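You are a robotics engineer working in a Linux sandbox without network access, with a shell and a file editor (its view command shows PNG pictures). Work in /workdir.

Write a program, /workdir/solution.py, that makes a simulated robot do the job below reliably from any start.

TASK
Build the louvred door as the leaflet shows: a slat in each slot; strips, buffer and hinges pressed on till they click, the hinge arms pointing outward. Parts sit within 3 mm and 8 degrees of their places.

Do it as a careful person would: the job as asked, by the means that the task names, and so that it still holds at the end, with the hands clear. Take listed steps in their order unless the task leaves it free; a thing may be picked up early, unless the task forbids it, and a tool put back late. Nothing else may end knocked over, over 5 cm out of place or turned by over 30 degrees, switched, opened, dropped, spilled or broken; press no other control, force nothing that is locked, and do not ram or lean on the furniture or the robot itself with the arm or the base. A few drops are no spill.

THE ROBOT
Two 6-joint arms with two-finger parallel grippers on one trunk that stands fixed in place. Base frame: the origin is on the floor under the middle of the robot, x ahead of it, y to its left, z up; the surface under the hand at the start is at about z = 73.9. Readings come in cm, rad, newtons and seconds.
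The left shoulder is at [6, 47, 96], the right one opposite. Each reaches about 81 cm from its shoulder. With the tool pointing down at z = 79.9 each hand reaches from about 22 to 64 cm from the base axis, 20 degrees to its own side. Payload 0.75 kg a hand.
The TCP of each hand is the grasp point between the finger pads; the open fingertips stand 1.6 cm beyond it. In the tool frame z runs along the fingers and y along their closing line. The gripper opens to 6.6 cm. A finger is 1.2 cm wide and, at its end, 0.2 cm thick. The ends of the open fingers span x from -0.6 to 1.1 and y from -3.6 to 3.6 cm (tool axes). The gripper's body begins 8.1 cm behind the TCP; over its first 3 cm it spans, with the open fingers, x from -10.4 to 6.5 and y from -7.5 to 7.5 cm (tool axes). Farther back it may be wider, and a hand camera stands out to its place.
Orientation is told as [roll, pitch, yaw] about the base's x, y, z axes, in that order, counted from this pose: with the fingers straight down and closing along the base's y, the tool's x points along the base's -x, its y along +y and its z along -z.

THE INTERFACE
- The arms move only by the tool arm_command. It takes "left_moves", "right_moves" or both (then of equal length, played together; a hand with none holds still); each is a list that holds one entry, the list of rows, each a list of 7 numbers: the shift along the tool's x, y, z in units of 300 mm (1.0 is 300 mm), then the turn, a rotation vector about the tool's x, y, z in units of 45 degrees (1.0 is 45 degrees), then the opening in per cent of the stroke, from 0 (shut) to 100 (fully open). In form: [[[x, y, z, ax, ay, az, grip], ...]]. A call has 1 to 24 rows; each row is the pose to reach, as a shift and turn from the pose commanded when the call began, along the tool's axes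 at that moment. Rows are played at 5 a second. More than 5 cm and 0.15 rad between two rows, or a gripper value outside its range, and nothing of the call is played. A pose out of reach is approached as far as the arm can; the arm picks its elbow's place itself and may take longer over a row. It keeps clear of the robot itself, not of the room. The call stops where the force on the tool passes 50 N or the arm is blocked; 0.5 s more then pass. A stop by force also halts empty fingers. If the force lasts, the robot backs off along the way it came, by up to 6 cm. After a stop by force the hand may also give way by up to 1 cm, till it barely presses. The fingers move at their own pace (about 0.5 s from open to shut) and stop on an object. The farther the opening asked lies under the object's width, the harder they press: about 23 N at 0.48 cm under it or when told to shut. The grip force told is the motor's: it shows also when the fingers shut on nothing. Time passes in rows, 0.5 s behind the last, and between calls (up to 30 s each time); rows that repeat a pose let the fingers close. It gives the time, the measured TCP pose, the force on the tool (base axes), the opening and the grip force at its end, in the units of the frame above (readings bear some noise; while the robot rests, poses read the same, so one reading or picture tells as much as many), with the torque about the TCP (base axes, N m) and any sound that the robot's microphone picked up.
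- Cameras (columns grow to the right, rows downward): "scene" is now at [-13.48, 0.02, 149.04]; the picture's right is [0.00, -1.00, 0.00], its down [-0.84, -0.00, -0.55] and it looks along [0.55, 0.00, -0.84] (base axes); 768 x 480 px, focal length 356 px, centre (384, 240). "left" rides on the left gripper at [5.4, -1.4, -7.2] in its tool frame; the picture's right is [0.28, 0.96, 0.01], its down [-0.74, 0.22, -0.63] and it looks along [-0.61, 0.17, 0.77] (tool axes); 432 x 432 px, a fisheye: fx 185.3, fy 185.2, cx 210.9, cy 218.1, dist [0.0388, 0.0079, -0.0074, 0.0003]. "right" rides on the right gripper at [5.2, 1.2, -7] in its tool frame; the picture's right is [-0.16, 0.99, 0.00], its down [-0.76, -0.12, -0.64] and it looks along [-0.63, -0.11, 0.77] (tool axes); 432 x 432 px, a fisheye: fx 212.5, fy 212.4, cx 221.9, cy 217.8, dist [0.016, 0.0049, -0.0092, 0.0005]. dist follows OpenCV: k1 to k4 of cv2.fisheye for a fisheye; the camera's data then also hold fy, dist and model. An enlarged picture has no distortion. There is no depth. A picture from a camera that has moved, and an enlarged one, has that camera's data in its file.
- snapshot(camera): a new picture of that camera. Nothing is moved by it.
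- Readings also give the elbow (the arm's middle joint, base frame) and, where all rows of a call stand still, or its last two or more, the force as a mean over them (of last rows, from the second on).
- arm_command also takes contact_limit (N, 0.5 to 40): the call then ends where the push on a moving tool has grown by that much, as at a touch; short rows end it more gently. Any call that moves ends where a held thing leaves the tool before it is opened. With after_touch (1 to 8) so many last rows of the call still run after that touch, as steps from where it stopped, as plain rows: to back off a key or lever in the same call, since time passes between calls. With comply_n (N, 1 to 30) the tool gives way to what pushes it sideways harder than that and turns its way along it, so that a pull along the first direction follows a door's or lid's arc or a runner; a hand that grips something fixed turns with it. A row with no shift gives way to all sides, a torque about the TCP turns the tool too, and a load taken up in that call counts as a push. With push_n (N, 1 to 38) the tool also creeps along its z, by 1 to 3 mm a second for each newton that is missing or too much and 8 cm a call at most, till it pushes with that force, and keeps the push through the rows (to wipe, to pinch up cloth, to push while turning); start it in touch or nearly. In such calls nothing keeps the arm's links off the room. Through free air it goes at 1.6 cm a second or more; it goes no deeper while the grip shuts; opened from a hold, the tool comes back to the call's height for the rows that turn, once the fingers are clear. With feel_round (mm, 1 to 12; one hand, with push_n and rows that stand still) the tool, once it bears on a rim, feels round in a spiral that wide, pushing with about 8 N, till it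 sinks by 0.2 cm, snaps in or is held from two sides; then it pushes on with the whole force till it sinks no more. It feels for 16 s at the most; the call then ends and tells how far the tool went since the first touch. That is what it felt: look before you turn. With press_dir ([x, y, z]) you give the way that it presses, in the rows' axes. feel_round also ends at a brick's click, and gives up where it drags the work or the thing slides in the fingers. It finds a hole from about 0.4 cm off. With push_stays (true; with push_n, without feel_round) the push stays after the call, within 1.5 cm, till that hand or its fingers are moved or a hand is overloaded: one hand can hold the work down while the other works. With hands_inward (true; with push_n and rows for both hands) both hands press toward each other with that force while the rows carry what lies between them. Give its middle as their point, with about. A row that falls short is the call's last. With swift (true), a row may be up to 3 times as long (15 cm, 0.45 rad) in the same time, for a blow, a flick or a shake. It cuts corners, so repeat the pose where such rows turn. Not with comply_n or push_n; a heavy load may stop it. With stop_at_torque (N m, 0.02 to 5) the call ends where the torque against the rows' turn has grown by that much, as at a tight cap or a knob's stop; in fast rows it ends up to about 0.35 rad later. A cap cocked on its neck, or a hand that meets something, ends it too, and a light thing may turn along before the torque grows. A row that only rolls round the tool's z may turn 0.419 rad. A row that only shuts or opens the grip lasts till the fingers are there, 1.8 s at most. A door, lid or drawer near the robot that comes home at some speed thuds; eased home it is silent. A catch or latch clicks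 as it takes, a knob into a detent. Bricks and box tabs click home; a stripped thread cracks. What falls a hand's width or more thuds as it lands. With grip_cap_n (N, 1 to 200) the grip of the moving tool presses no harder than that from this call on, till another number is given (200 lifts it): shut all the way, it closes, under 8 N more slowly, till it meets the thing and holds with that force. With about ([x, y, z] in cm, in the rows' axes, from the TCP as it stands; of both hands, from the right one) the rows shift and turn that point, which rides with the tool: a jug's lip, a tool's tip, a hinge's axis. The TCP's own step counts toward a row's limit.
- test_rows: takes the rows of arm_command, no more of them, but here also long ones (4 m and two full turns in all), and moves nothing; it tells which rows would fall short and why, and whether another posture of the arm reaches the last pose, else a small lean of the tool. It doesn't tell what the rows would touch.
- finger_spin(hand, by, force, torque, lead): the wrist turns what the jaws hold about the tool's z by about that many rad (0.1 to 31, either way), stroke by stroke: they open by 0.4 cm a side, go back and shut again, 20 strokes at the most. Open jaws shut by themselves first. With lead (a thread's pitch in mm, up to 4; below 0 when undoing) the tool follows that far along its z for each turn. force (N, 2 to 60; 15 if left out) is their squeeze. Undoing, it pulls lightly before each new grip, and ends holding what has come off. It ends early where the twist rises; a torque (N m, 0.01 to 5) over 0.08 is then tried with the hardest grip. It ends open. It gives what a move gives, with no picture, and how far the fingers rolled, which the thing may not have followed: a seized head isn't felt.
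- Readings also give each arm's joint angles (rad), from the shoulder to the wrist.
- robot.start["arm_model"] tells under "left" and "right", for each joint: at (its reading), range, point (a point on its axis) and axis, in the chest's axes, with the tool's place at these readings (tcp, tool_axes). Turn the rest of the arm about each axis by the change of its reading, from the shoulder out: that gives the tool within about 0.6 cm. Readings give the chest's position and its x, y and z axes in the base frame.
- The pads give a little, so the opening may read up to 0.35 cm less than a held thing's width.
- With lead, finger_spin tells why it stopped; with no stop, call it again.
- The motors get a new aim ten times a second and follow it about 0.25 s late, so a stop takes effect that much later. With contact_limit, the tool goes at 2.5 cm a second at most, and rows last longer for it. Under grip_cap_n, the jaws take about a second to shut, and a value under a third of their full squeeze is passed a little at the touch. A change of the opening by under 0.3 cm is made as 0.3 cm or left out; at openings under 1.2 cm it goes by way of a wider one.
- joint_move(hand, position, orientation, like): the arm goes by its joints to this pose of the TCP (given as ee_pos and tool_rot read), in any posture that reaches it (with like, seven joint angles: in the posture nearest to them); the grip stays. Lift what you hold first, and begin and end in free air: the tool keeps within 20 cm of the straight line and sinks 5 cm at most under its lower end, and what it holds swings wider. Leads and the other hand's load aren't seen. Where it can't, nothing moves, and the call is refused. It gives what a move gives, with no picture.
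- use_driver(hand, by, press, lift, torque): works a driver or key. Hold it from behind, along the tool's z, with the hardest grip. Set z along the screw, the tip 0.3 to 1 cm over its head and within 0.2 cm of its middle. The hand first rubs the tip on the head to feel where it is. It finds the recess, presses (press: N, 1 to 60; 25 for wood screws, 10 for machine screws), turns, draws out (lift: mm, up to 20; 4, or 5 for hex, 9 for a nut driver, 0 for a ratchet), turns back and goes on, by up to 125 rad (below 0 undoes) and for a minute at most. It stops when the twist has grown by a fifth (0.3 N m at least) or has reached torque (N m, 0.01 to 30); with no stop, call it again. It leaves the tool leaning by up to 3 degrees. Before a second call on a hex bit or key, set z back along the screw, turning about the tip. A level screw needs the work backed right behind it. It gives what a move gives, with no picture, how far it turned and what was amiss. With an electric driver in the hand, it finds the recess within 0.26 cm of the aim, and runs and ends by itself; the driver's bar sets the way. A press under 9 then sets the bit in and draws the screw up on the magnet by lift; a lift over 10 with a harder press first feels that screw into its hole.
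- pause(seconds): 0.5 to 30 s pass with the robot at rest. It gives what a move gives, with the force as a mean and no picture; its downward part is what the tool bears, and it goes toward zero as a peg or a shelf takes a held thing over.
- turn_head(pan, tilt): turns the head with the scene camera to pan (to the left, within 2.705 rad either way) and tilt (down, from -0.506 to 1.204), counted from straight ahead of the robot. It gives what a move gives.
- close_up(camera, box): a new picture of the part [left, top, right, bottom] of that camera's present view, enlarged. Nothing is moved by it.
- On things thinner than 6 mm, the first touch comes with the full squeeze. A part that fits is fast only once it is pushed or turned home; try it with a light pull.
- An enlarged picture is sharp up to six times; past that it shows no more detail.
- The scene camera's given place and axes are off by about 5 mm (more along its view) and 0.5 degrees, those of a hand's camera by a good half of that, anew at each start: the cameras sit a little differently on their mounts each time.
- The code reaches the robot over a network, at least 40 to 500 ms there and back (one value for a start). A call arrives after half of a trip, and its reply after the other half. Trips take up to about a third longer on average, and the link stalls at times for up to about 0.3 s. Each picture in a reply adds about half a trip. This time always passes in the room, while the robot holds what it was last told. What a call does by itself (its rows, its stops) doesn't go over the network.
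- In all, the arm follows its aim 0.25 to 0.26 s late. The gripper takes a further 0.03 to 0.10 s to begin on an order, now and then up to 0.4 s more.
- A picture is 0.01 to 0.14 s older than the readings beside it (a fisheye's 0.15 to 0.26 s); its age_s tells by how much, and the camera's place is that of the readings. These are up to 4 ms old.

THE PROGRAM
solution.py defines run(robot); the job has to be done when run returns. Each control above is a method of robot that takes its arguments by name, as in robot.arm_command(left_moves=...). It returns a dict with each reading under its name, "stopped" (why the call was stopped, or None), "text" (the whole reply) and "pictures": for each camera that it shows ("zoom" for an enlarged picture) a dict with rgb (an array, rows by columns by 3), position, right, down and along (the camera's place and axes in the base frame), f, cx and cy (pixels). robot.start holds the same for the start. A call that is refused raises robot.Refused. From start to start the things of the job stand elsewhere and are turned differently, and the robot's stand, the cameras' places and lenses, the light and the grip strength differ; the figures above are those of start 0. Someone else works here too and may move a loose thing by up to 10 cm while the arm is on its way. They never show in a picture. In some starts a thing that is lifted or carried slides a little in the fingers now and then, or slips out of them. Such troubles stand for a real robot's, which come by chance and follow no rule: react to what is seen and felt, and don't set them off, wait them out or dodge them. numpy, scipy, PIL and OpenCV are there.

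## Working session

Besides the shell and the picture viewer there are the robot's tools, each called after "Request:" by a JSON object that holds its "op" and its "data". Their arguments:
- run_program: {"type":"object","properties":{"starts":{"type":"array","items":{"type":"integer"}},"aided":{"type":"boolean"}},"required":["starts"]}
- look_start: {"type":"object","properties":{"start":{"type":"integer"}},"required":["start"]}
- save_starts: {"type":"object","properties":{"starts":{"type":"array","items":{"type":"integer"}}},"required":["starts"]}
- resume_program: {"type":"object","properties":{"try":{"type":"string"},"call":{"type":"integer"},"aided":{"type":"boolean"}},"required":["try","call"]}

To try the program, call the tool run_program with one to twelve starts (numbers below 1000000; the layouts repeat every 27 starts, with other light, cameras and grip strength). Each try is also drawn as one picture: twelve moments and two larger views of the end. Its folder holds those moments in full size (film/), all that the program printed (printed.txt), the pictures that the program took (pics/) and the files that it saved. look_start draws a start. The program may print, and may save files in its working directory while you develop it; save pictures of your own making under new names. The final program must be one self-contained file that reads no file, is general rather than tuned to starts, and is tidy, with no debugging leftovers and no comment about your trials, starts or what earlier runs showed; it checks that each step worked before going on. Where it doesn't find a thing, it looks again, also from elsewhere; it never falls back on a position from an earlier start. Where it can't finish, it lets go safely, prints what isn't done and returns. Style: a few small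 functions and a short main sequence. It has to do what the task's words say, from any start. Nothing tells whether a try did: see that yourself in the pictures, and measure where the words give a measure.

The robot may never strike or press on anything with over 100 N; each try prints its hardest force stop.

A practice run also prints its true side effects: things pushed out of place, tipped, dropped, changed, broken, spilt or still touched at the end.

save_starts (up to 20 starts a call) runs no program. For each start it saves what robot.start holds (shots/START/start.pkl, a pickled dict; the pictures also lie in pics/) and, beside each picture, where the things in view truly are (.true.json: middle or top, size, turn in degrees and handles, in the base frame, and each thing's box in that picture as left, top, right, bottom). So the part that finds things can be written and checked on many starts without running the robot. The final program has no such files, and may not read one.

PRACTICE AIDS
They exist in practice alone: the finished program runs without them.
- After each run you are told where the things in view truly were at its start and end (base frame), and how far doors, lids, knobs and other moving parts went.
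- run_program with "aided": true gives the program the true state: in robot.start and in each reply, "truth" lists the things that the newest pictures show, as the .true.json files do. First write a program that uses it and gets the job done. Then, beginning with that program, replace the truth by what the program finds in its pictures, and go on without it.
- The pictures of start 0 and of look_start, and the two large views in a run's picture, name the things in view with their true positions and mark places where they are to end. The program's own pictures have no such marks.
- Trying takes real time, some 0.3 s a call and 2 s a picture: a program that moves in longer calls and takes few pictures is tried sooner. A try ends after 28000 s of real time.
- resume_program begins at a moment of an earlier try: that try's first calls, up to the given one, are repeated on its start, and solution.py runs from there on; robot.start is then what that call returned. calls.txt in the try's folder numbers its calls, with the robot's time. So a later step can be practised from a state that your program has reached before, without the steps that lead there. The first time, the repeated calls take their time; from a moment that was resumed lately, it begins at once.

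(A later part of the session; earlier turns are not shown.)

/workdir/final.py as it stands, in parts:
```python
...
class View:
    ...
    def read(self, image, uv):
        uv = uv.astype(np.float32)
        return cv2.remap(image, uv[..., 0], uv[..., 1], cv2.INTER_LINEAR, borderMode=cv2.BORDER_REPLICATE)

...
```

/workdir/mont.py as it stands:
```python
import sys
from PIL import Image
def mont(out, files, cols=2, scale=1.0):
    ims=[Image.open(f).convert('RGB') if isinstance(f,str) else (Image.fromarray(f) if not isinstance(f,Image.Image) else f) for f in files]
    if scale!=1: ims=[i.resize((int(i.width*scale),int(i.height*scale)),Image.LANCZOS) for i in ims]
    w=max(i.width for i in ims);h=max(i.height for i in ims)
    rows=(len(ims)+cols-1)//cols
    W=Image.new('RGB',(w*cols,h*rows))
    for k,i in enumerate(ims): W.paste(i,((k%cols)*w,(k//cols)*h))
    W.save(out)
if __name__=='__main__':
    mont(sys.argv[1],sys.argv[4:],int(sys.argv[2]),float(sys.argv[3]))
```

```bash
cd /workdir; cat check47.py | cut -c1-400; cat t83.py; cat t84.py
```

```text
import numpy as np
D={
410:"44.2 10.0 76.3 -176;54.0 10.7 75.9 -176;51.2 10.5 75.9 -176;48.4 10.3 75.9 -176;45.6 10.1 75.9 -176;42.7 9.9 75.9 -176;39.9 9.7 75.9 -176;37.1 9.5 75.9 -176;34.3 9.4 75.9 -176;43.7 17.4 78.2 4;44.7 2.7 78.2 4;54.8 -0.5 78.3 -175;35.1 -1.9 78.3 -176;43.5 19.7 77.8 0",
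411:"38.1 -6.9 76.6 -79;36.0 4.0 76.2 101;36.5 0.9 76.2 101;37.1 -2.2 76.2 101;37.7 -5.3 76.2 101;38.4 -8.4 76.2 101;38.9 -11.6 76.2 101;39.6 -14.7 76.2 101;40.2 -17.8 76.2 101;30.0 -8.4 78.8 101;46.1 -5.3 78.8 -79;52.5 -15.4 78.9 -79;48.4 6.4 78.9 -81;27.4 -8.9 78.3 0",
412:"38.5 1.7 76.7 -100;40.2 11.4 76.3 -100;39.8 8.6 76.3 80;39.2 5.9 76.3 80;38.7 3.1 76.3 80;38.2 0.3 76.3 80;37.7 -2.5 76.3 80;37.3 -5.3 76.3 80;36.7 -8.0 76.3 80;45.7 0.4 78.6 -100;31.3 3.0 78.6 -100;47.8 -10.0 78.7 -99;51.3 9.5 78.7 -100;29.0 3.4 78.2 0",
413:"42.9 0.8 76.3 -93;43.3 10.6 75.9 87;43.2 7.8 75.9 87;43.1 5.0 75.9 87;42.9 2.2 75.9 87;42.7 -0.6 75.9 87;42.6 -3.4 75.9 87;42.6 -6.2 75.9 87;42.3 -9.0 75.9 87;35.6 1.2 78.2 -93;50.1 0.5 78.2 -93;54.5 10.1 78.3 -92;53.6 -9.5 78.3 -93;33.2 1.3 77.7 0",
414:"47.4 -8.1 76.9 -92;47.7 2.9 76.5 88;47.5 -0.2 76.5 88;47.5 -3.4 76.5 88;47.4 -6.5 76.5 88;47.3 -9.7 76.5 88;47.3 -12.8 76.5 88;47.1 -16.0 76.5 88;47.1 -19.1 76.5 88;39.2 -7.8 79.0 -91;55.6 -8.3 79.0 89;60.2 2.6 79.1 -91;59.6 -19.4 79.1 -93;36.6 -7.8 78.5 0",
415:"38.1 2.4 76.5 -105;40.9 12.9 76.1 75;40.0 9.9 76.1 75;39.2 6.9 76.1 75;38.4 3.9 76.1 75;37.5 0.9 76.1 75;36.8 -2.1 76.1 75;35.9 -5.2 76.1 75;35.1 -8.2 76.1 75;30.2 4.5 78.6 -105;45.9 0.3 78.6 75;47.2 -11.4 78.7 -105;53.0 9.7 78.7 -105;27.7 5.2 78.1 0",
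416:"40.2 2.1 75.6 -93;40.7 12.5 75.2 -93;40.5 9.5 75.2 87;40.4 6.5 75.2 87;40.3 3.5 75.2 87;40.2 0.5 75.2 87;40.1 -2.5 75.2 87;39.9 -5.5 75.2 87;39.7 -8.5 75.2 87;32.4 2.4 77.6 88;48.0 1.7 77.6 -92;52.6 12.0 77.7 -92;51.7 -8.9 77.7 -93;29.9 2.5 77.1 0",
417:"48.3 3.8 76.6 178;59.4 3.5 76.2 178;56.2 3.5 76.2 178;53.0 3.6 76.2 178;49.9 3.7 76.2 178;46.7 3.9 76.2 178;43.5 3.8 76.2 178;40.3 4.0 76.2 178;37.1 4.0 76.2 178;48.1 -4.5 78.7 -1;48.5 12.1 78.7 179;59.1 -9.2 78.9 179;36.8 -8.6 78.9 178;48.6 14.7 78.3 0",
418:"39.4 -11.0 76.4 -89;39.2 -0.2 75.9 91;39.2 -3.3 75.9 91;39.3 -6.4 75.9 91;39.4 -9.5 75.9 91;39.4 -12.6 75.9 91;39.4 -15.7 75.9 91;39.5 -18.9 75.9 91;39.6 -22.0 75.9 91;31.3 -11.2 78.4 92;47.4 -10.9 78.4 -89;52.0 -21.7 78.6 -89;51.5 0.1 78.6 -90;28.7 -11.3 78.0 0",
419:"43.5 6.3 77.1 173;54.5 4.9 76.6 173;51.3 5.4 76.6 173;48.2 5.7 76.6 173;45.0 6.1 76.6 173;41.9 6.5 76.6 173;38.7 6.9 76.6 173;35.6 7.2 76.6 173;32.4 7.6 76.6 173;44.5 14.5 79.2 173;42.5 -1.9 79.2 -7;53.0 -7.6 79.3 173;31.0 -4.9 79.3 174;44.8 17.1 78.7 0"}
S={'slat':[(10.5-3*k,0,-1.5) for k in range(8)],'strip':[(0,7.8,.78),(0,-7.8,.78)],'hinge':[(x,10.3+1.68,.87) for x in(-10.5,10.5)],'buffer':[(0,-10.3,.35)]}
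names=['slat']*8+['strip']*2+['hinge']*2+['buffer']
for s,t in D.items():
    A=np.array([r.split() for r in t.split(';')],float); F=A[0]; a=np.radians(F[3]); R=np.array([[np.cos(a),-np.sin(a),0],[np.sin(a),np.cos(a),0],[0,0,1]])
    P=(A[1:,:3]-F[:3])@R; k=np.ptp(P[:8,0])/21; P[:,2]-=1.2*k; off={}; used=set(); ang=0
    for n,p,y in zip(names,P,A[1:,3]):
        d=np.linalg.norm(np.array(S[n])*k-p,axis=1); off[n]=max(off.get(n,0),10*d.min()); used.add((n,d.argmin()))
        m=360 if n=='hinge' else 180
        if n!='buffer': ang=max(ang,abs((y-F[3]+m/2)%m-m/2))
    print(s,'seats',len(used),{n:round(float(v),1) for n,v in off.items()},'mm; yaw',ang)
import sys,cv2,glob,numpy as np,os
S=list(map(int,sys.argv[2:])); ends=[]; mids=[]; leaf=[]
for s in S:
    d=f'runs/{sys.argv[1]}_start{s}'; names=sorted(glob.glob(d+'/pics/*.png'),key=lambda f:int(os.path.basename(f).split('_')[0]))
    calls=[l.split()[:2] for l in open(d+'/calls.txt') if 'snapshot' in l or 'close_up' in l]
    sc=[(n,c) for n,c in zip(names[3:],calls) if n.endswith('scene.png')]
    print(s,len(names),len(calls),[c[0] for n,c in sc])
    im=cv2.imread(sorted(glob.glob(d+'/film/*.png'))[-1]); h,w=im.shape[:2]
    e=cv2.resize(im[int(.3*h):int(.73*h),int(.3*w):int(.74*w)],(300,184),interpolation=cv2.INTER_AREA); cv2.putText(e,str(s),(3,14),0,.5,(0,0,255),2); ends.append(e)
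    for n,c in sc[2:]:
        im=cv2.imread(n); e=cv2.resize(im[150:345,170:640],(376,156),interpolation=cv2.INTER_AREA); cv2.putText(e,f'{s}:{c[0]}',(3,14),0,.5,(0,0,255),2); mids.append(e)
    im=cv2.imread(sc[0][0]); e=im[50:240,270:530].copy(); cv2.putText(e,str(s),(3,14),0,.5,(0,0,255),2); leaf.append(cv2.resize(e,(312,228),interpolation=cv2.INTER_CUBIC))
def grid(ims,n):
    ims=ims+[0*ims[0]]*(-len(ims)%n); return np.vstack([np.hstack(ims[i:i+n]) for i in range(0,len(ims),n)])
a=grid(ends,5); b=grid(leaf,5); cv2.imwrite('v.png',np.vstack([cv2.resize(a,(b.shape[1],a.shape[0]*b.shape[1]//a.shape[1])),b])); cv2.imwrite('a.png',grid(mids,4))
import cv2,glob,numpy as np,os,sys
rows=[]
for a in sys.argv[2:]:
    s,c=map(int,a.split(':')); d=f'runs/{sys.argv[1]}_start{s}'; names=sorted(glob.glob(d+'/pics/*.png'),key=lambda f:int(os.path.basename(f).split('_')[0]))[3:]
    calls=[int(l.split()[0]) for l in open(d+'/calls.txt') if 'snapshot' in l or 'close_up' in l]
    i=calls.index(c); row=[]
    for n,k in list(zip(names,calls))[i-6:i]:
        im=cv2.imread(n); h,w=im.shape[:2]; im=im[:,max(0,(w-600)//2):][:,:600]
        e=cv2.resize(im,(240,192),interpolation=cv2.INTER_AREA); cv2.putText(e,f'{s}:{k} {n.split("_")[-1][0]}',(3,14),0,.45,(0,0,255),1); row.append(e)
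    rows.append(np.hstack(row))
cv2.imwrite('v.png',np.vstack(rows))
```

```bash
cd /workdir && python - <<'EOF'
s=open('check47.py').read()
tail=s[s.index("S={'slat'"):]
open('check51.py','w').write('''import numpy as np
D={
430:"51.4 -3.0 76.5 -102;53.6 7.2 76.1 78;53.0 4.3 76.1 78;52.3 1.4 76.1 78;51.6 -1.6 76.1 78;51.1 -4.5 76.1 78;50.4 -7.4 76.1 78;49.8 -10.4 76.1 78;49.2 -13.3 76.1 78;43.8 -1.4 78.5 78;59.0 -4.6 78.5 78;65.3 4.8 78.7 -101;60.9 -15.8 78.7 -103;41.3 -0.9 78.1 0",
431:"40.2 -1.1 75.5 -23;29.8 3.2 75.0 -23;32.8 1.9 75.0 157;35.8 0.7 75.0 157;38.7 -0.6 75.0 157;41.8 -1.8 75.0 157;44.7 -3.1 75.0 157;47.7 -4.1 75.0 157;50.7 -5.5 75.0 157;37.0 -8.9 77.6 -23;43.5 6.6 77.6 -23;34.8 15.1 77.8 -23;55.6 6.4 77.8 -23;36.0 -11.3 77.1 0",
432:"45.9 -2.1 76.2 -102;48.1 8.5 75.8 78;47.6 5.4 75.8 78;46.9 2.4 75.8 78;46.2 -0.6 75.8 78;45.5 -3.7 75.8 78;44.9 -6.7 75.8 78;44.3 -9.7 75.8 78;43.5 -12.7 75.8 78;38.0 -0.4 78.3 -102;53.8 -3.9 78.3 -103;60.3 5.9 78.4 -102;55.7 -15.4 78.4 -102;35.5 0.2 77.8 0",
433:"36.9 15.2 76.3 14;26.9 12.8 75.9 14;29.8 13.4 75.9 14;32.6 14.1 75.9 14;35.5 14.8 75.9 14;38.4 15.5 75.9 14;41.3 16.2 75.9 14;44.1 17.0 75.9 14;47.0 17.6 75.9 14;38.8 7.7 78.3 14;35.1 22.7 78.3 -166;44.2 29.1 78.4 14;24.1 24.2 78.4 13;39.3 5.3 77.9 0",
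434:"44.5 -2.8 77.3 -87;43.9 8.3 76.8 93;44.2 5.1 76.8 93;44.3 1.9 76.8 93;44.4 -1.3 76.8 93;44.5 -4.5 76.8 93;44.6 -7.7 76.8 93;44.8 -10.9 76.8 93;44.9 -14.1 76.8 93;36.1 -3.2 79.4 -87;52.8 -2.5 79.4 -87;57.7 -13.5 79.6 -88;56.7 9.0 79.6 -87;33.5 -3.3 78.9 0",
435:"39.3 -2.3 77.0 -29;30.8 2.6 76.6 151;33.2 1.1 76.6 151;35.7 -0.2 76.6 151;38.1 -1.6 76.6 151;40.6 -3.0 76.6 151;43.0 -4.4 76.6 151;45.5 -5.6 76.6 151;47.9 -7.0 76.6 151;35.7 -8.6 78.9 151;42.9 4.1 78.9 -29;53.4 2.6 79.0 -29;36.3 12.3 79.0 -29;34.6 -10.7 78.5 0",
436:"40.0 0.8 77.1 25;30.8 -3.6 76.7 25;33.4 -2.2 76.7 25;36.1 -1.0 76.7 25;38.7 0.2 76.7 25;41.3 1.4 76.7 25;43.9 2.7 76.7 25;46.6 3.9 76.7 25;49.2 5.2 76.7 25;43.2 -6.0 79.0 -155;36.7 7.6 79.0 25;25.8 6.9 79.2 25;44.2 15.6 79.2 26;44.2 -8.2 78.6 0",
437:"45.0 8.2 76.3 -175;54.9 9.0 75.9 -175;52.0 8.9 75.9 -175;49.2 8.5 75.9 -175;46.4 8.4 75.9 -175;43.6 8.1 75.9 -175;40.8 7.8 75.9 -175;37.9 7.7 75.9 -175;35.1 7.4 75.9 -175;44.4 15.6 78.2 5;45.6 0.9 78.2 5;55.8 -2.2 78.3 -174;36.1 -3.8 78.3 -175;44.2 17.9 77.8 0",
438:"38.5 -6.7 76.6 -80;36.5 4.1 76.2 100;37.1 1.0 76.2 100;37.7 -2.1 76.2 100;38.1 -5.2 76.2 100;38.7 -8.3 76.2 100;39.4 -11.4 76.2 100;39.8 -14.6 76.2 100;40.5 -17.7 76.2 100;30.4 -8.2 78.8 100;46.6 -5.3 78.7 -80;52.9 -15.4 78.9 -80;48.9 6.5 78.9 -79;27.8 -8.7 78.3 0",
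439:"38.6 1.7 76.7 -102;40.6 11.3 76.3 -102;40.0 8.6 76.3 78;39.4 5.8 76.3 78;38.8 3.0 76.3 78;38.3 0.3 76.3 78;37.7 -2.5 76.3 78;37.1 -5.2 76.3 78;36.6 -8.0 76.3 78;45.8 0.2 78.6 -101;31.4 3.2 78.6 79;47.6 -10.2 78.7 -101;51.5 9.1 78.7 -101;29.1 3.6 78.2 0"}
'''+tail)
EOF
python check51.py; python t83.py 051 430 431 432 433 434 435 436 437 438 439; head -3 runs/051_start430/calls.txt | cut -c1-300; for s in 430 431 432 433 434 435 436 437 438 439; do echo $s $(grep -c -i "snap\b" runs/051_start$s/calls.txt) $(grep -c -i "thud\|pop" runs/051_start$s/calls.txt); done
```

```text
430 seats 13 {'slat': 1.6, 'strip': 0.3, 'hinge': 1.5, 'buffer': 0.8} mm; yaw 1.0
431 seats 13 {'slat': 2.4, 'strip': 1.1, 'hinge': 1.3, 'buffer': 1.6} mm; yaw 0
432 seats 13 {'slat': 1.7, 'strip': 1.4, 'hinge': 1.4, 'buffer': 0.9} mm; yaw 1.0
433 seats 13 {'slat': 1.6, 'strip': 0.9, 'hinge': 1.5, 'buffer': 1.1} mm; yaw 1.0
434 seats 13 {'slat': 2.8, 'strip': 1.4, 'hinge': 2.5, 'buffer': 1.0} mm; yaw 1.0
435 seats 13 {'slat': 2.0, 'strip': 1.1, 'hinge': 1.8, 'buffer': 0.7} mm; yaw 0
436 seats 13 {'slat': 1.5, 'strip': 1.2, 'hinge': 1.7, 'buffer': 0.7} mm; yaw 1.0
437 seats 13 {'slat': 1.7, 'strip': 0.7, 'hinge': 1.6, 'buffer': 0.6} mm; yaw 1.0
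438 seats 13 {'slat': 1.6, 'strip': 1.3, 'hinge': 1.9, 'buffer': 1.3} mm; yaw 1.0
439 seats 13 {'slat': 1.7, 'strip': 0.6, 'hinge': 1.9, 'buffer': 1.3} mm; yaw 1.0
430 350 347 ['4', '52']
431 314 311 ['4', '54', '76']
432 350 347 ['4', '53']
433 314 311 ['4', '53', '75']
434 314 311 ['4', '53']
435 402 399 ['4', '53', '76', '816', '1064', '1241']
436 329 326 ['4', '52', '75']
437 299 296 ['4', '51', '73']
438 353 350 ['4', '52']
439 320 317 ['4', '51']
1 1.4 s turn_head
2 3.5 s arm_command
3 7.0 s arm_command
430 0 0
431 0 0
432 0 0
433 0 0
434 0 0
435 0 0
436 0 0
437 0 0
438 0 0
439 0 0
```

View /workdir/v.png

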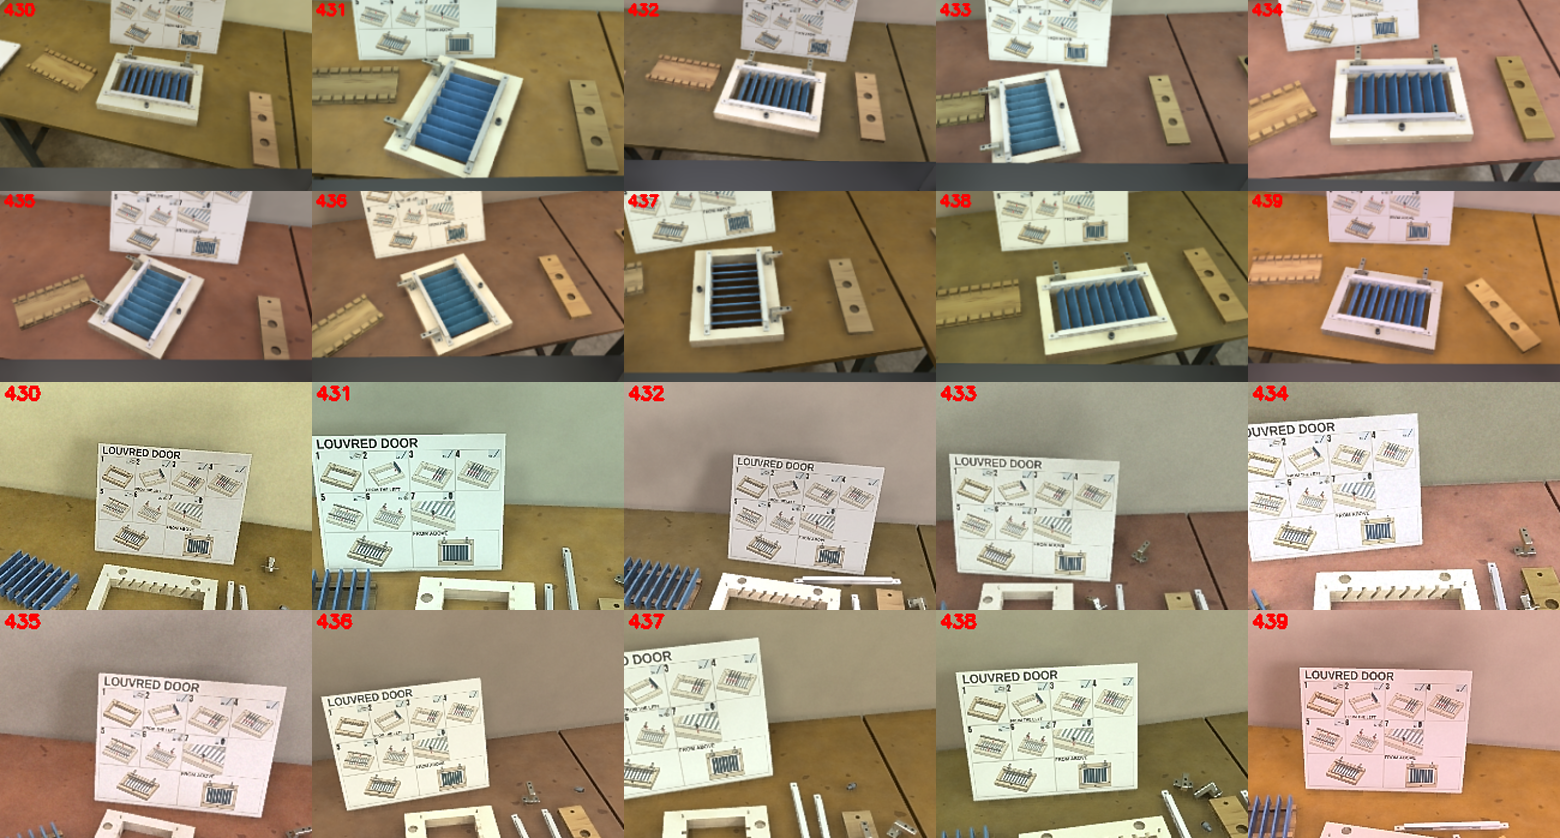

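```bash
cd /workdir; python t84.py 051 435:816 435:1064 435:1241; cat t85.py; for c in 816 1064 1241; do awk -v c=$c '$1>c-34 && $1<c+22 {printf "%s:%s ", $1, substr($4,1,4)}' runs/051_start435/calls.txt; echo; done
```

```text
# t85.py RUNDIR call call ... -> v.png
import cv2,glob,numpy as np,os,sys
d='runs/'+sys.argv[1]; names=sorted(glob.glob(d+'/pics/*.png'),key=lambda f:int(os.path.basename(f).split('_')[0]))[3:]
calls=[int(l.split()[0]) for l in open(d+'/calls.txt') if 'snapshot' in l or 'close_up' in l]
ims=[]
for c in map(int,sys.argv[2:]):
    n=names[calls.index(c)]; im=cv2.imread(n); h,w=im.shape[:2]
    e=cv2.resize(im,(340,260) if w>500 else (260,260),interpolation=cv2.INTER_AREA); e=np.pad(e,((0,0),(0,340-e.shape[1]),(0,0)))
    cv2.putText(e,f'{c} {n.split("_")[-1][0]}',(3,14),0,.5,(0,0,255),2); ims.append(e)
n=4; ims+= [0*ims[0]]*(-len(ims)%n)
cv2.imwrite('v.png',np.vstack([np.hstack(ims[i:i+n]) for i in range(0,len(ims),n)]))
783:snap 784:clos 785:arm_ 786:arm_ 787:arm_ 788:arm_ 789:arm_ 790:arm_ 791:arm_ 792:arm_ 793:arm_ 794:arm_ 795:clos 796:arm_ 797:paus 798:snap 799:arm_ 800:paus 801:snap 802:arm_ 803:arm_ 804:paus 805:snap 806:clos 807:arm_ 808:arm_ 809:arm_ 810:arm_ 811:arm_ 812:arm_ 813:arm_ 814:arm_ 815:arm_ 816:snap 817:clos 818:clos 819:clos 820:clos 821:clos 822:clos 823:clos 824:arm_ 825:paus 826:snap 827:arm_ 828:paus 829:snap 830:arm_ 831:arm_ 832:paus 833:snap 834:clos 835:arm_ 836:arm_ 837:arm_ 
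1031:arm_ 1032:arm_ 1033:paus 1034:snap 1035:paus 1036:snap 1037:clos 1038:arm_ 1039:arm_ 1040:arm_ 1041:arm_ 1042:arm_ 1043:arm_ 1044:arm_ 1045:arm_ 1046:arm_ 1047:clos 1048:arm_ 1049:arm_ 1050:paus 1051:snap 1052:arm_ 1053:arm_ 1054:paus 1055:snap 1056:arm_ 1057:arm_ 1058:paus 1059:snap 1060:clos 1061:arm_ 1062:arm_ 1063:arm_ 1064:snap 1065:clos 1066:clos 1067:clos 1068:clos 1069:clos 1070:clos 1071:arm_ 1072:arm_ 1073:arm_ 1074:arm_ 1075:arm_ 1076:paus 1077:snap 1078:paus 1079:snap 1080:clos 1081:arm_ 1082:arm_ 1083:arm_ 1084:clos 1085:arm_ 
1208:paus 1209:snap 1210:paus 1211:snap 1212:clos 1213:arm_ 1214:arm_ 1215:arm_ 1216:arm_ 1217:arm_ 1218:arm_ 1219:arm_ 1220:paus 1221:snap 1222:paus 1223:snap 1224:clos 1225:arm_ 1226:arm_ 1227:arm_ 1228:arm_ 1229:arm_ 1230:arm_ 1231:paus 1232:snap 1233:paus 1234:snap 1235:clos 1236:arm_ 1237:arm_ 1238:arm_ 1239:arm_ 1240:arm_ 1241:snap 1242:clos 1243:clos 1244:clos 1245:clos 1246:clos 1247:clos 1248:arm_ 1249:arm_ 1250:arm_ 1251:arm_ 1252:arm_ 1253:paus 1254:snap 1255:paus 1256:snap 1257:clos 1258:arm_ 1259:arm_ 1260:paus 1261:snap 1262:paus 
```

View /workdir/v.png

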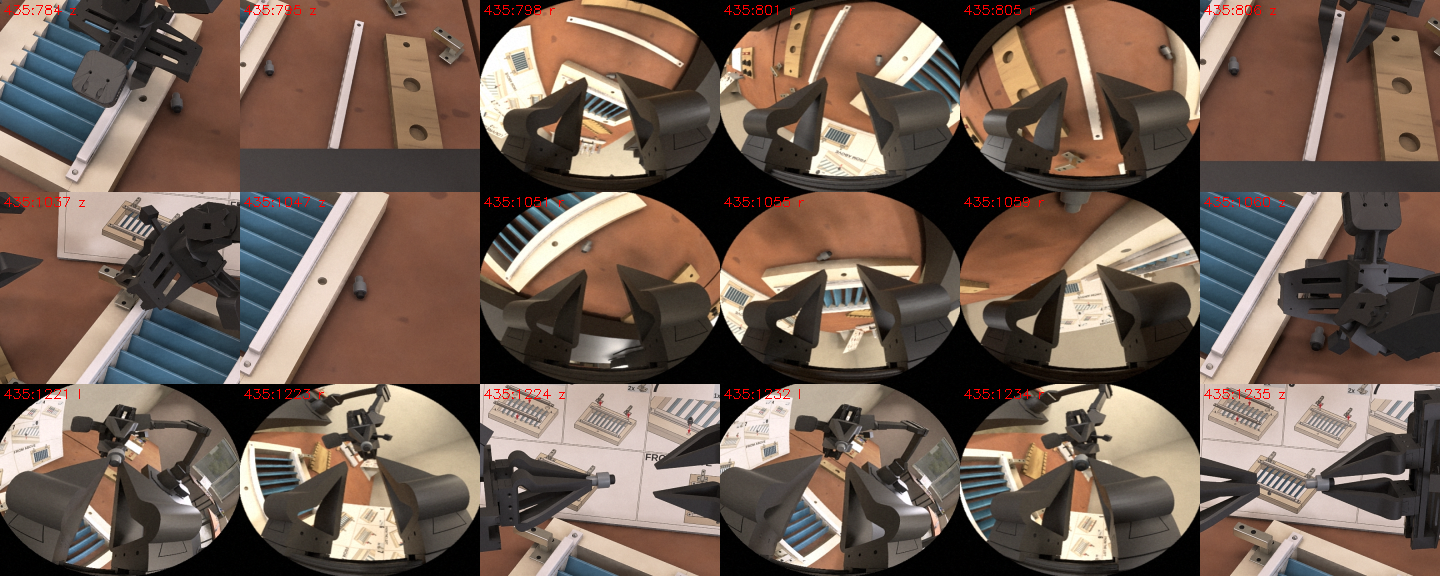

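View /workdir/a.png

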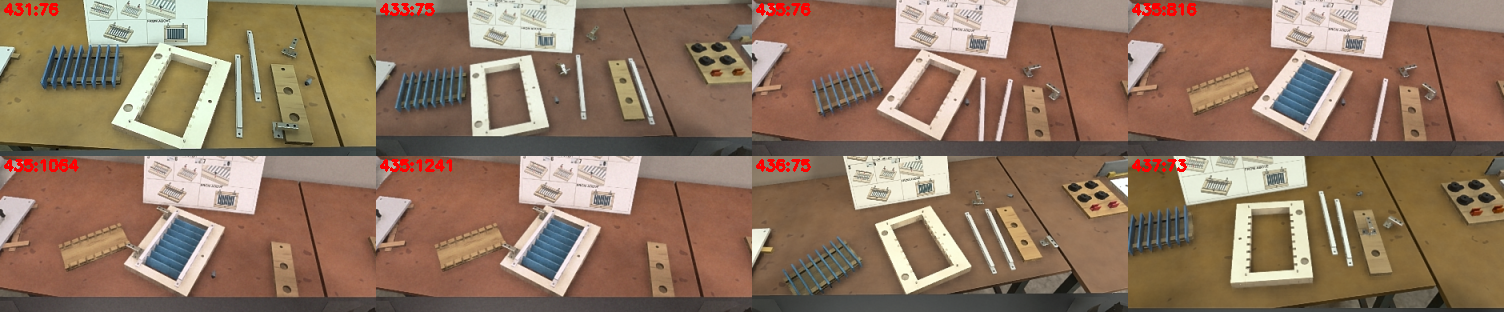

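```bash
cd /workdir && wc -l src/*.py && cat src/z_main.py && sed -n '/^def make_out/,$p' src/g_find.py
```

```text
   87 src/a_geom.py
  349 src/b_vision.py
   99 src/c_shapes.py
  171 src/d_arm.py
  255 src/e_cell.py
  170 src/f_plan.py
  413 src/g_find.py
  423 src/h_skills.py
   67 src/z_main.py
 2034 total
# ---------------------------------------------------------------- the job

ATTEMPTS = 9


def prepare(cell):
    """Finds the door frame, from another side if need be, then calibrates on it and finds the parts."""
    for pan, tilt in ((0, 0.88), (0, 0.9), (0.06, 0.95), (-0.06, 0.82)):
        cell.robot.call("turn_head", pan=pan, tilt=tilt)
        try:
            view, cell.frame = look_over(cell), None
            find_frame(cell, view)
            cell.fixtures = backdrop(cell)
            calibrate(cell)
            cell.kinds = kinds_of_kit(cell.scale)
            return survey(cell)
        except Failed as mishap:
            reason = mishap
            failed(cell, mishap)
    raise Lost(reason)


def mount(cell, name, seat):
    """Fills one seat, with a fresh look at the bench after each mishap."""
    part, cell.robot.clicked = None, False
    checkpoint(cell, name)
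    for attempt in range(ATTEMPTS):
        cell.mishaps = attempt
        try:
            if not (cell.mishaps and recover(cell, part, seat)):
                part = next_part(cell, cell.kinds[name])
                (slot_in if name == "slat" else press_on)(cell, part, seat)
            if name != "slat":
                click_home(cell, part, seat)
            part.holder, part.place = cell.frame, seat
            return
        except Failed as mishap:
            reason = mishap
            failed(cell, mishap)
    raise Lost(reason)


def clear_hands(cell):
    """Lays down what is still held, and takes the hands away."""
    for part in cell.held_by(*cell.arms):
        with contextlib.suppress(Failed):
            put_down(cell, part)
    with contextlib.suppress(Failed):
        retreat(cell)


def report(cell):
    done = collections.Counter(part.name for part in cell.held_by(cell.frame))
    left = collections.Counter(name for name, _ in seats(cell.scale)) - done
    print("Not done: " + ", ".join(f"{count} x {name}" for name, count in left.items()) if left else "The door is built.")


def run(robot):
    cell = Cell(robot)
    try:
        prepare(cell)
        for name, seat in seats(cell.scale):
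            mount(cell, name, seat)
    except Lost as reason:
        print(f"Stopped: {reason}.")
    clear_hands(cell)
    report(cell)
def make_out(cell, kind, views, area, lead, anyhow):
    """The best guess at a part in an area of these views: resting on the bench, or lying anyhow."""
    def bred(seeds):
        vary = functools.partial(jostled, cell, kind)
        return [Thing(kind.name, kind.shape, breed(kind, views, poses, vary)) for poses in seeds if len(poses)]

    known, things = [thing for thing in cell.things() if thing.name != "holder"], [Thing(kind.name, kind.shape, lead)]
    for view in views:
        view.door = view.covered(scene_of([cell.frame] + cell.held_by(cell.frame)))
        things += candidates(cell, view, kind.name, kind.shape, 10, known, area)
    if anyhow:
        things += bred(tumbled(cell, kind, views, area, lead))
    found, least = sift(cell, things, views, 1, CLOSE_PLAY), LOOKS[kind.name].least
    if 0.65 * least < things[0].likeness < 1.15 * least:
        things = things[:1] + bred(turned_over(cell, kind, things[0].place))
        found = sift(cell, things, views, 1, CLOSE_PLAY)
    return (found or things)[0]


def is_clear(guess):
    return guess.likeness > 1.06 * LOOKS[guess.name].least


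def admit(cell, kind, guess):
    """Takes a guess for a part, if it is clear enough."""
    if not is_clear(guess):
        return None
    enlist(cell, kind, [guess], False)
    return guess


def look_about(cell, kind, point, reach, lead, anyhow):
    """Looks for a part about a point, with the scene camera and with a hand's camera from two sides."""
    park(cell, *cell.arms)
    area = point[:2] + [[-reach], [reach]]
    views = [cell.zoom(rectangle(*area.T, point[2]))]
    for k in (1, 1.4, 2):
        choices = [(arm, vantages(cell, arm, point, k * (11 + reach / 2), 0.35 * k)) for arm in cell.arms]
        arm, hands = max(choices, key=lambda pair: len(pair[1]))
        if len(hands) > 3:
            break
    eyes = apply(hands, arm.mount[None, :3, 3])[:, 0]
    ways = unit(eyes - point)
    blocked = np.array([hidden(ring(*point, reach / 2) - eye, [(cell.trunk.bulk, pose(-eye))]).mean() for eye in eyes])
    for _ in range(min(2, len(hands))):
        apart = np.min([size(ways - unit(view.eye[:3, 3] - point)) for view in views], 0)
        travel(cell, arm, hands[np.argmax(apart.clip(0, 0.7) + 1.5 * ways[:, 2] - 2 * blocked)])
        views.insert(0, cell.hand_view(arm))
    keep(cell, "about", views, kind.name, area, lead)
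    return make_out(cell, kind, views, area, lead, anyhow)


def hunt(cell, kind, lead):
    """Looks for a part where one was last seen or suspected, and again at what shows up there unclearly or aside."""
    guess = look_about(cell, kind, np.r_[lead[:2, 3], cell.table + 1], 16, lead, True)
    if guess.likeness > 0.8 * LOOKS[kind.name].least and (not is_clear(guess) or size((guess.pose - lead)[:2, 3]) > 4):
        guess = look_about(cell, kind, guess.skin.mean(0), size(kind.shape.skin).max() + 4, guess.pose, True)
    return admit(cell, kind, guess)


def known_part(cell, kind):
    """A part of this kind that is in a hand, or whose place is sure or proves right from near by."""
    def rank(part):
        return not part.holder, part.doubtful, *cell.varied([size(part.pose[:3, 3] - cell.frame.pose[:3, 3]) / 2])

    for part in sorted((part for part in cell.held_by(*cell.arms, None) if part.kind is kind), key=rank):
        if not part.doubtful:
            return part
        cell.parts.remove(part)
        guess = look_about(cell, kind, part.skin.mean(0), size(part.shape.skin).max() + 2, part.pose, False)
        if admit(cell, kind, guess):
            return guess
    return None


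def next_part(cell, kind):
    """A part of this kind; if need be, the leads are followed and then the whole bench is searched."""
    part = known_part(cell, kind)
    if not part:
        survey(cell)
        part = known_part(cell, kind)
    places = [lead.pose for lead in cell.leads if lead.shape is kind.shape]
    places += [shift(x, y) for y in (-24, -48, 0, 24, 48) for x in (42, 62, 22)]
    while places and not part:
        part = hunt(cell, kind, places[0])
        places = [place for place in places if size(place[:2, 3] - places[0][:2, 3]) > 7]
    if not part:
        raise Lost(f"a {kind.name} is nowhere to be seen")
    return part
```

```bash
cd /workdir && sed -n '/^class Replay/,/^def /p' dev.py | head -60; cat t86.py; cat sol_dev.py; awk '$1>1070 && ($4=="snapshot"||$4=="close_up") {printf "%s:%s ", $1, substr($4,1,1)}' runs/051_start435/calls.txt
```

```text
class Replay:
    """rebuilds a cell from the pictures of an unaided run (needs shots/START/start.pkl)"""
    def __init__(s,run):
        s.run=run; s.cell=cell=Cell(Dummy(pickle.load(open('/workdir/shots/%s/start.pkl'%run.split('start')[1],'rb'))))
        names=sorted((os.path.basename(f)[:-4] for f in glob.glob(f'/workdir/runs/{run}/pics/*.png')),key=lambda n:int(n.split('_')[0]))[3:]
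        s.names=dict(zip([int(l.split()[0]) for l in open(f'/workdir/runs/{run}/calls.txt') if 'snapshot' in l or 'close_up' in l],names))
        s.mount0={a.name:a.mount for a in cell.arms}; s.scenes=[c for c,n in s.names.items() if n.endswith('scene')]
        find_frame(cell,s.pano(s.scenes[0])); early=[c for c in s.names if s.scenes[0]+6<c<s.scenes[1]]
        zooms=[c for c in early if s.names[c].endswith('zoom')]; cell.zoom=lambda p:s.view(zooms.pop(0)); t=tour
        def stored(cell,arm):
            pairs=[(s.view(c),arm.read) for c in early if s.names[c].endswith(arm.name)]
            for v,_ in pairs: v.bodies=[]
            return [p[0] for p in pairs],[p[1] for p in pairs]
        globals()['tour']=stored; calibrate(cell); globals()['tour']=t; del cell.zoom; cell.kinds=kinds_of_kit(cell.scale)
    def pic(s,c):
        p=pic(s.run,s.names[c]); cam=s.names[c].split('_')[1].replace('zoom','scene')
        return {**p,'rgb':(p['rgb']*s.cell.robot.gains[cam]).round().clip(0,255).astype(np.uint8)},cam
    def park(s):
        for a in s.cell.arms: a.read=a.ik(shift(24,54*a.side,110)@TOOL_DOWN)-a.offset
    def view(s,c):
        p,cam=s.pic(c); cell=s.cell; s.park()
        if cam=='scene': return cell.scene_view(p)
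        arm=cell.arms[cam=='right']; v=View(p); arm.read=arm.ik(v.told@inv(s.mount0[cam]))
        arm.benches+=[v.bench]*(len(arm.benches)<7); v.eye,v.arm,v.bench,v.bodies=arm.hand@arm.mount,arm,np.median(arm.benches,0),cell.bodies(*cell.arms)
        return v
    def pano(s,c):
        s.cell.overview=s.view(c); t=[s.pic(c+i)[0] for i in range(1,7)]
        return s.cell.scene_view({**t[0],'rgb':np.vstack([np.hstack([p['rgb'] for p in t[i:i+3]]) for i in (0,3)])})
    def at(s,c,done):
        cell=s.cell; cell.parts=[]
        for name,seat in seats(cell.scale)[:done]:
            p=Thing(name,cell.kinds[name].shape,seat); p.holder,p.kind=cell.frame,cell.kinds[name]; cell.parts.append(p)
        lo=look_over; globals()['look_over']=lambda cell:s.pano(c); survey(cell); globals()['look_over']=lo; s.park()
        return cell
from dev import *
R=Replay('048_start424'); cell=R.at(705,11); print(cell.scale,cell.table,[a.offset for a in cell.arms])
save_cell(cell,'runs/048_start424/cell704.pkl'); rows=[]
cell.arms[1].width=3.0
for calls,c in (((646,643,640),(29.6,-26)),((727,724,721),(29.6,-26)),((754,751,748),(22,-24))):
    views=[R.view(k) for k in calls]; area=np.array(c)+[[-16],[16]]; RATED.clear(); t=time.time()
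    cell.truth=[dict(name='door hinge',centre=[21,-29.4,75.8],tilt=180)]; save_cell((cell,views,'hinge',area,shift(*c)),f'runs/048_start424/k{calls[0]:04d}_about.pkl')
    found=list(filter(is_clear,[make_out(cell,cell.kinds['hinge'],views,area,shift(*c),True)])); print(calls,len(found),time.time()-t)
    best=max(RATED,key=lambda p:p[0]); print(best[0],best[1].pose[:3,3],best[1].pose[:3,2]); rows.append(crops(cell,views,best[1],200))
vsave(rows)
import sys; sys.path.insert(0,'/workdir')
import dev
def run(robot): dev.dev_run(robot)
1077:s 1079:s 1080:c 1084:c 1087:s 1090:s 1095:s 1096:c 1104:s 1105:c 1112:s 1114:s 1115:c 1123:s 1125:s 1126:c 1133:s 1135:s 1136:c 1144:s 1146:s 1147:c 1155:s 1157:s 1158:c 1166:s 1168:s 1169:c 1176:s 1178:s 1179:c 1188:s 1190:s 1191:c 1198:s 1200:s 1201:c 1209:s 1211:s 1212:c 1221:s 1223:s 1224:c 1232:s 1234:s 1235:c 1241:s 1242:c 1243:c 1244:c 1245:c 1246:c 1247:c 1254:s 1256:s 1257:c 1261:s 1263:s 1264:c 1271:s 1273:s 1274:c 1293:s 1295:s 1296:c 
```

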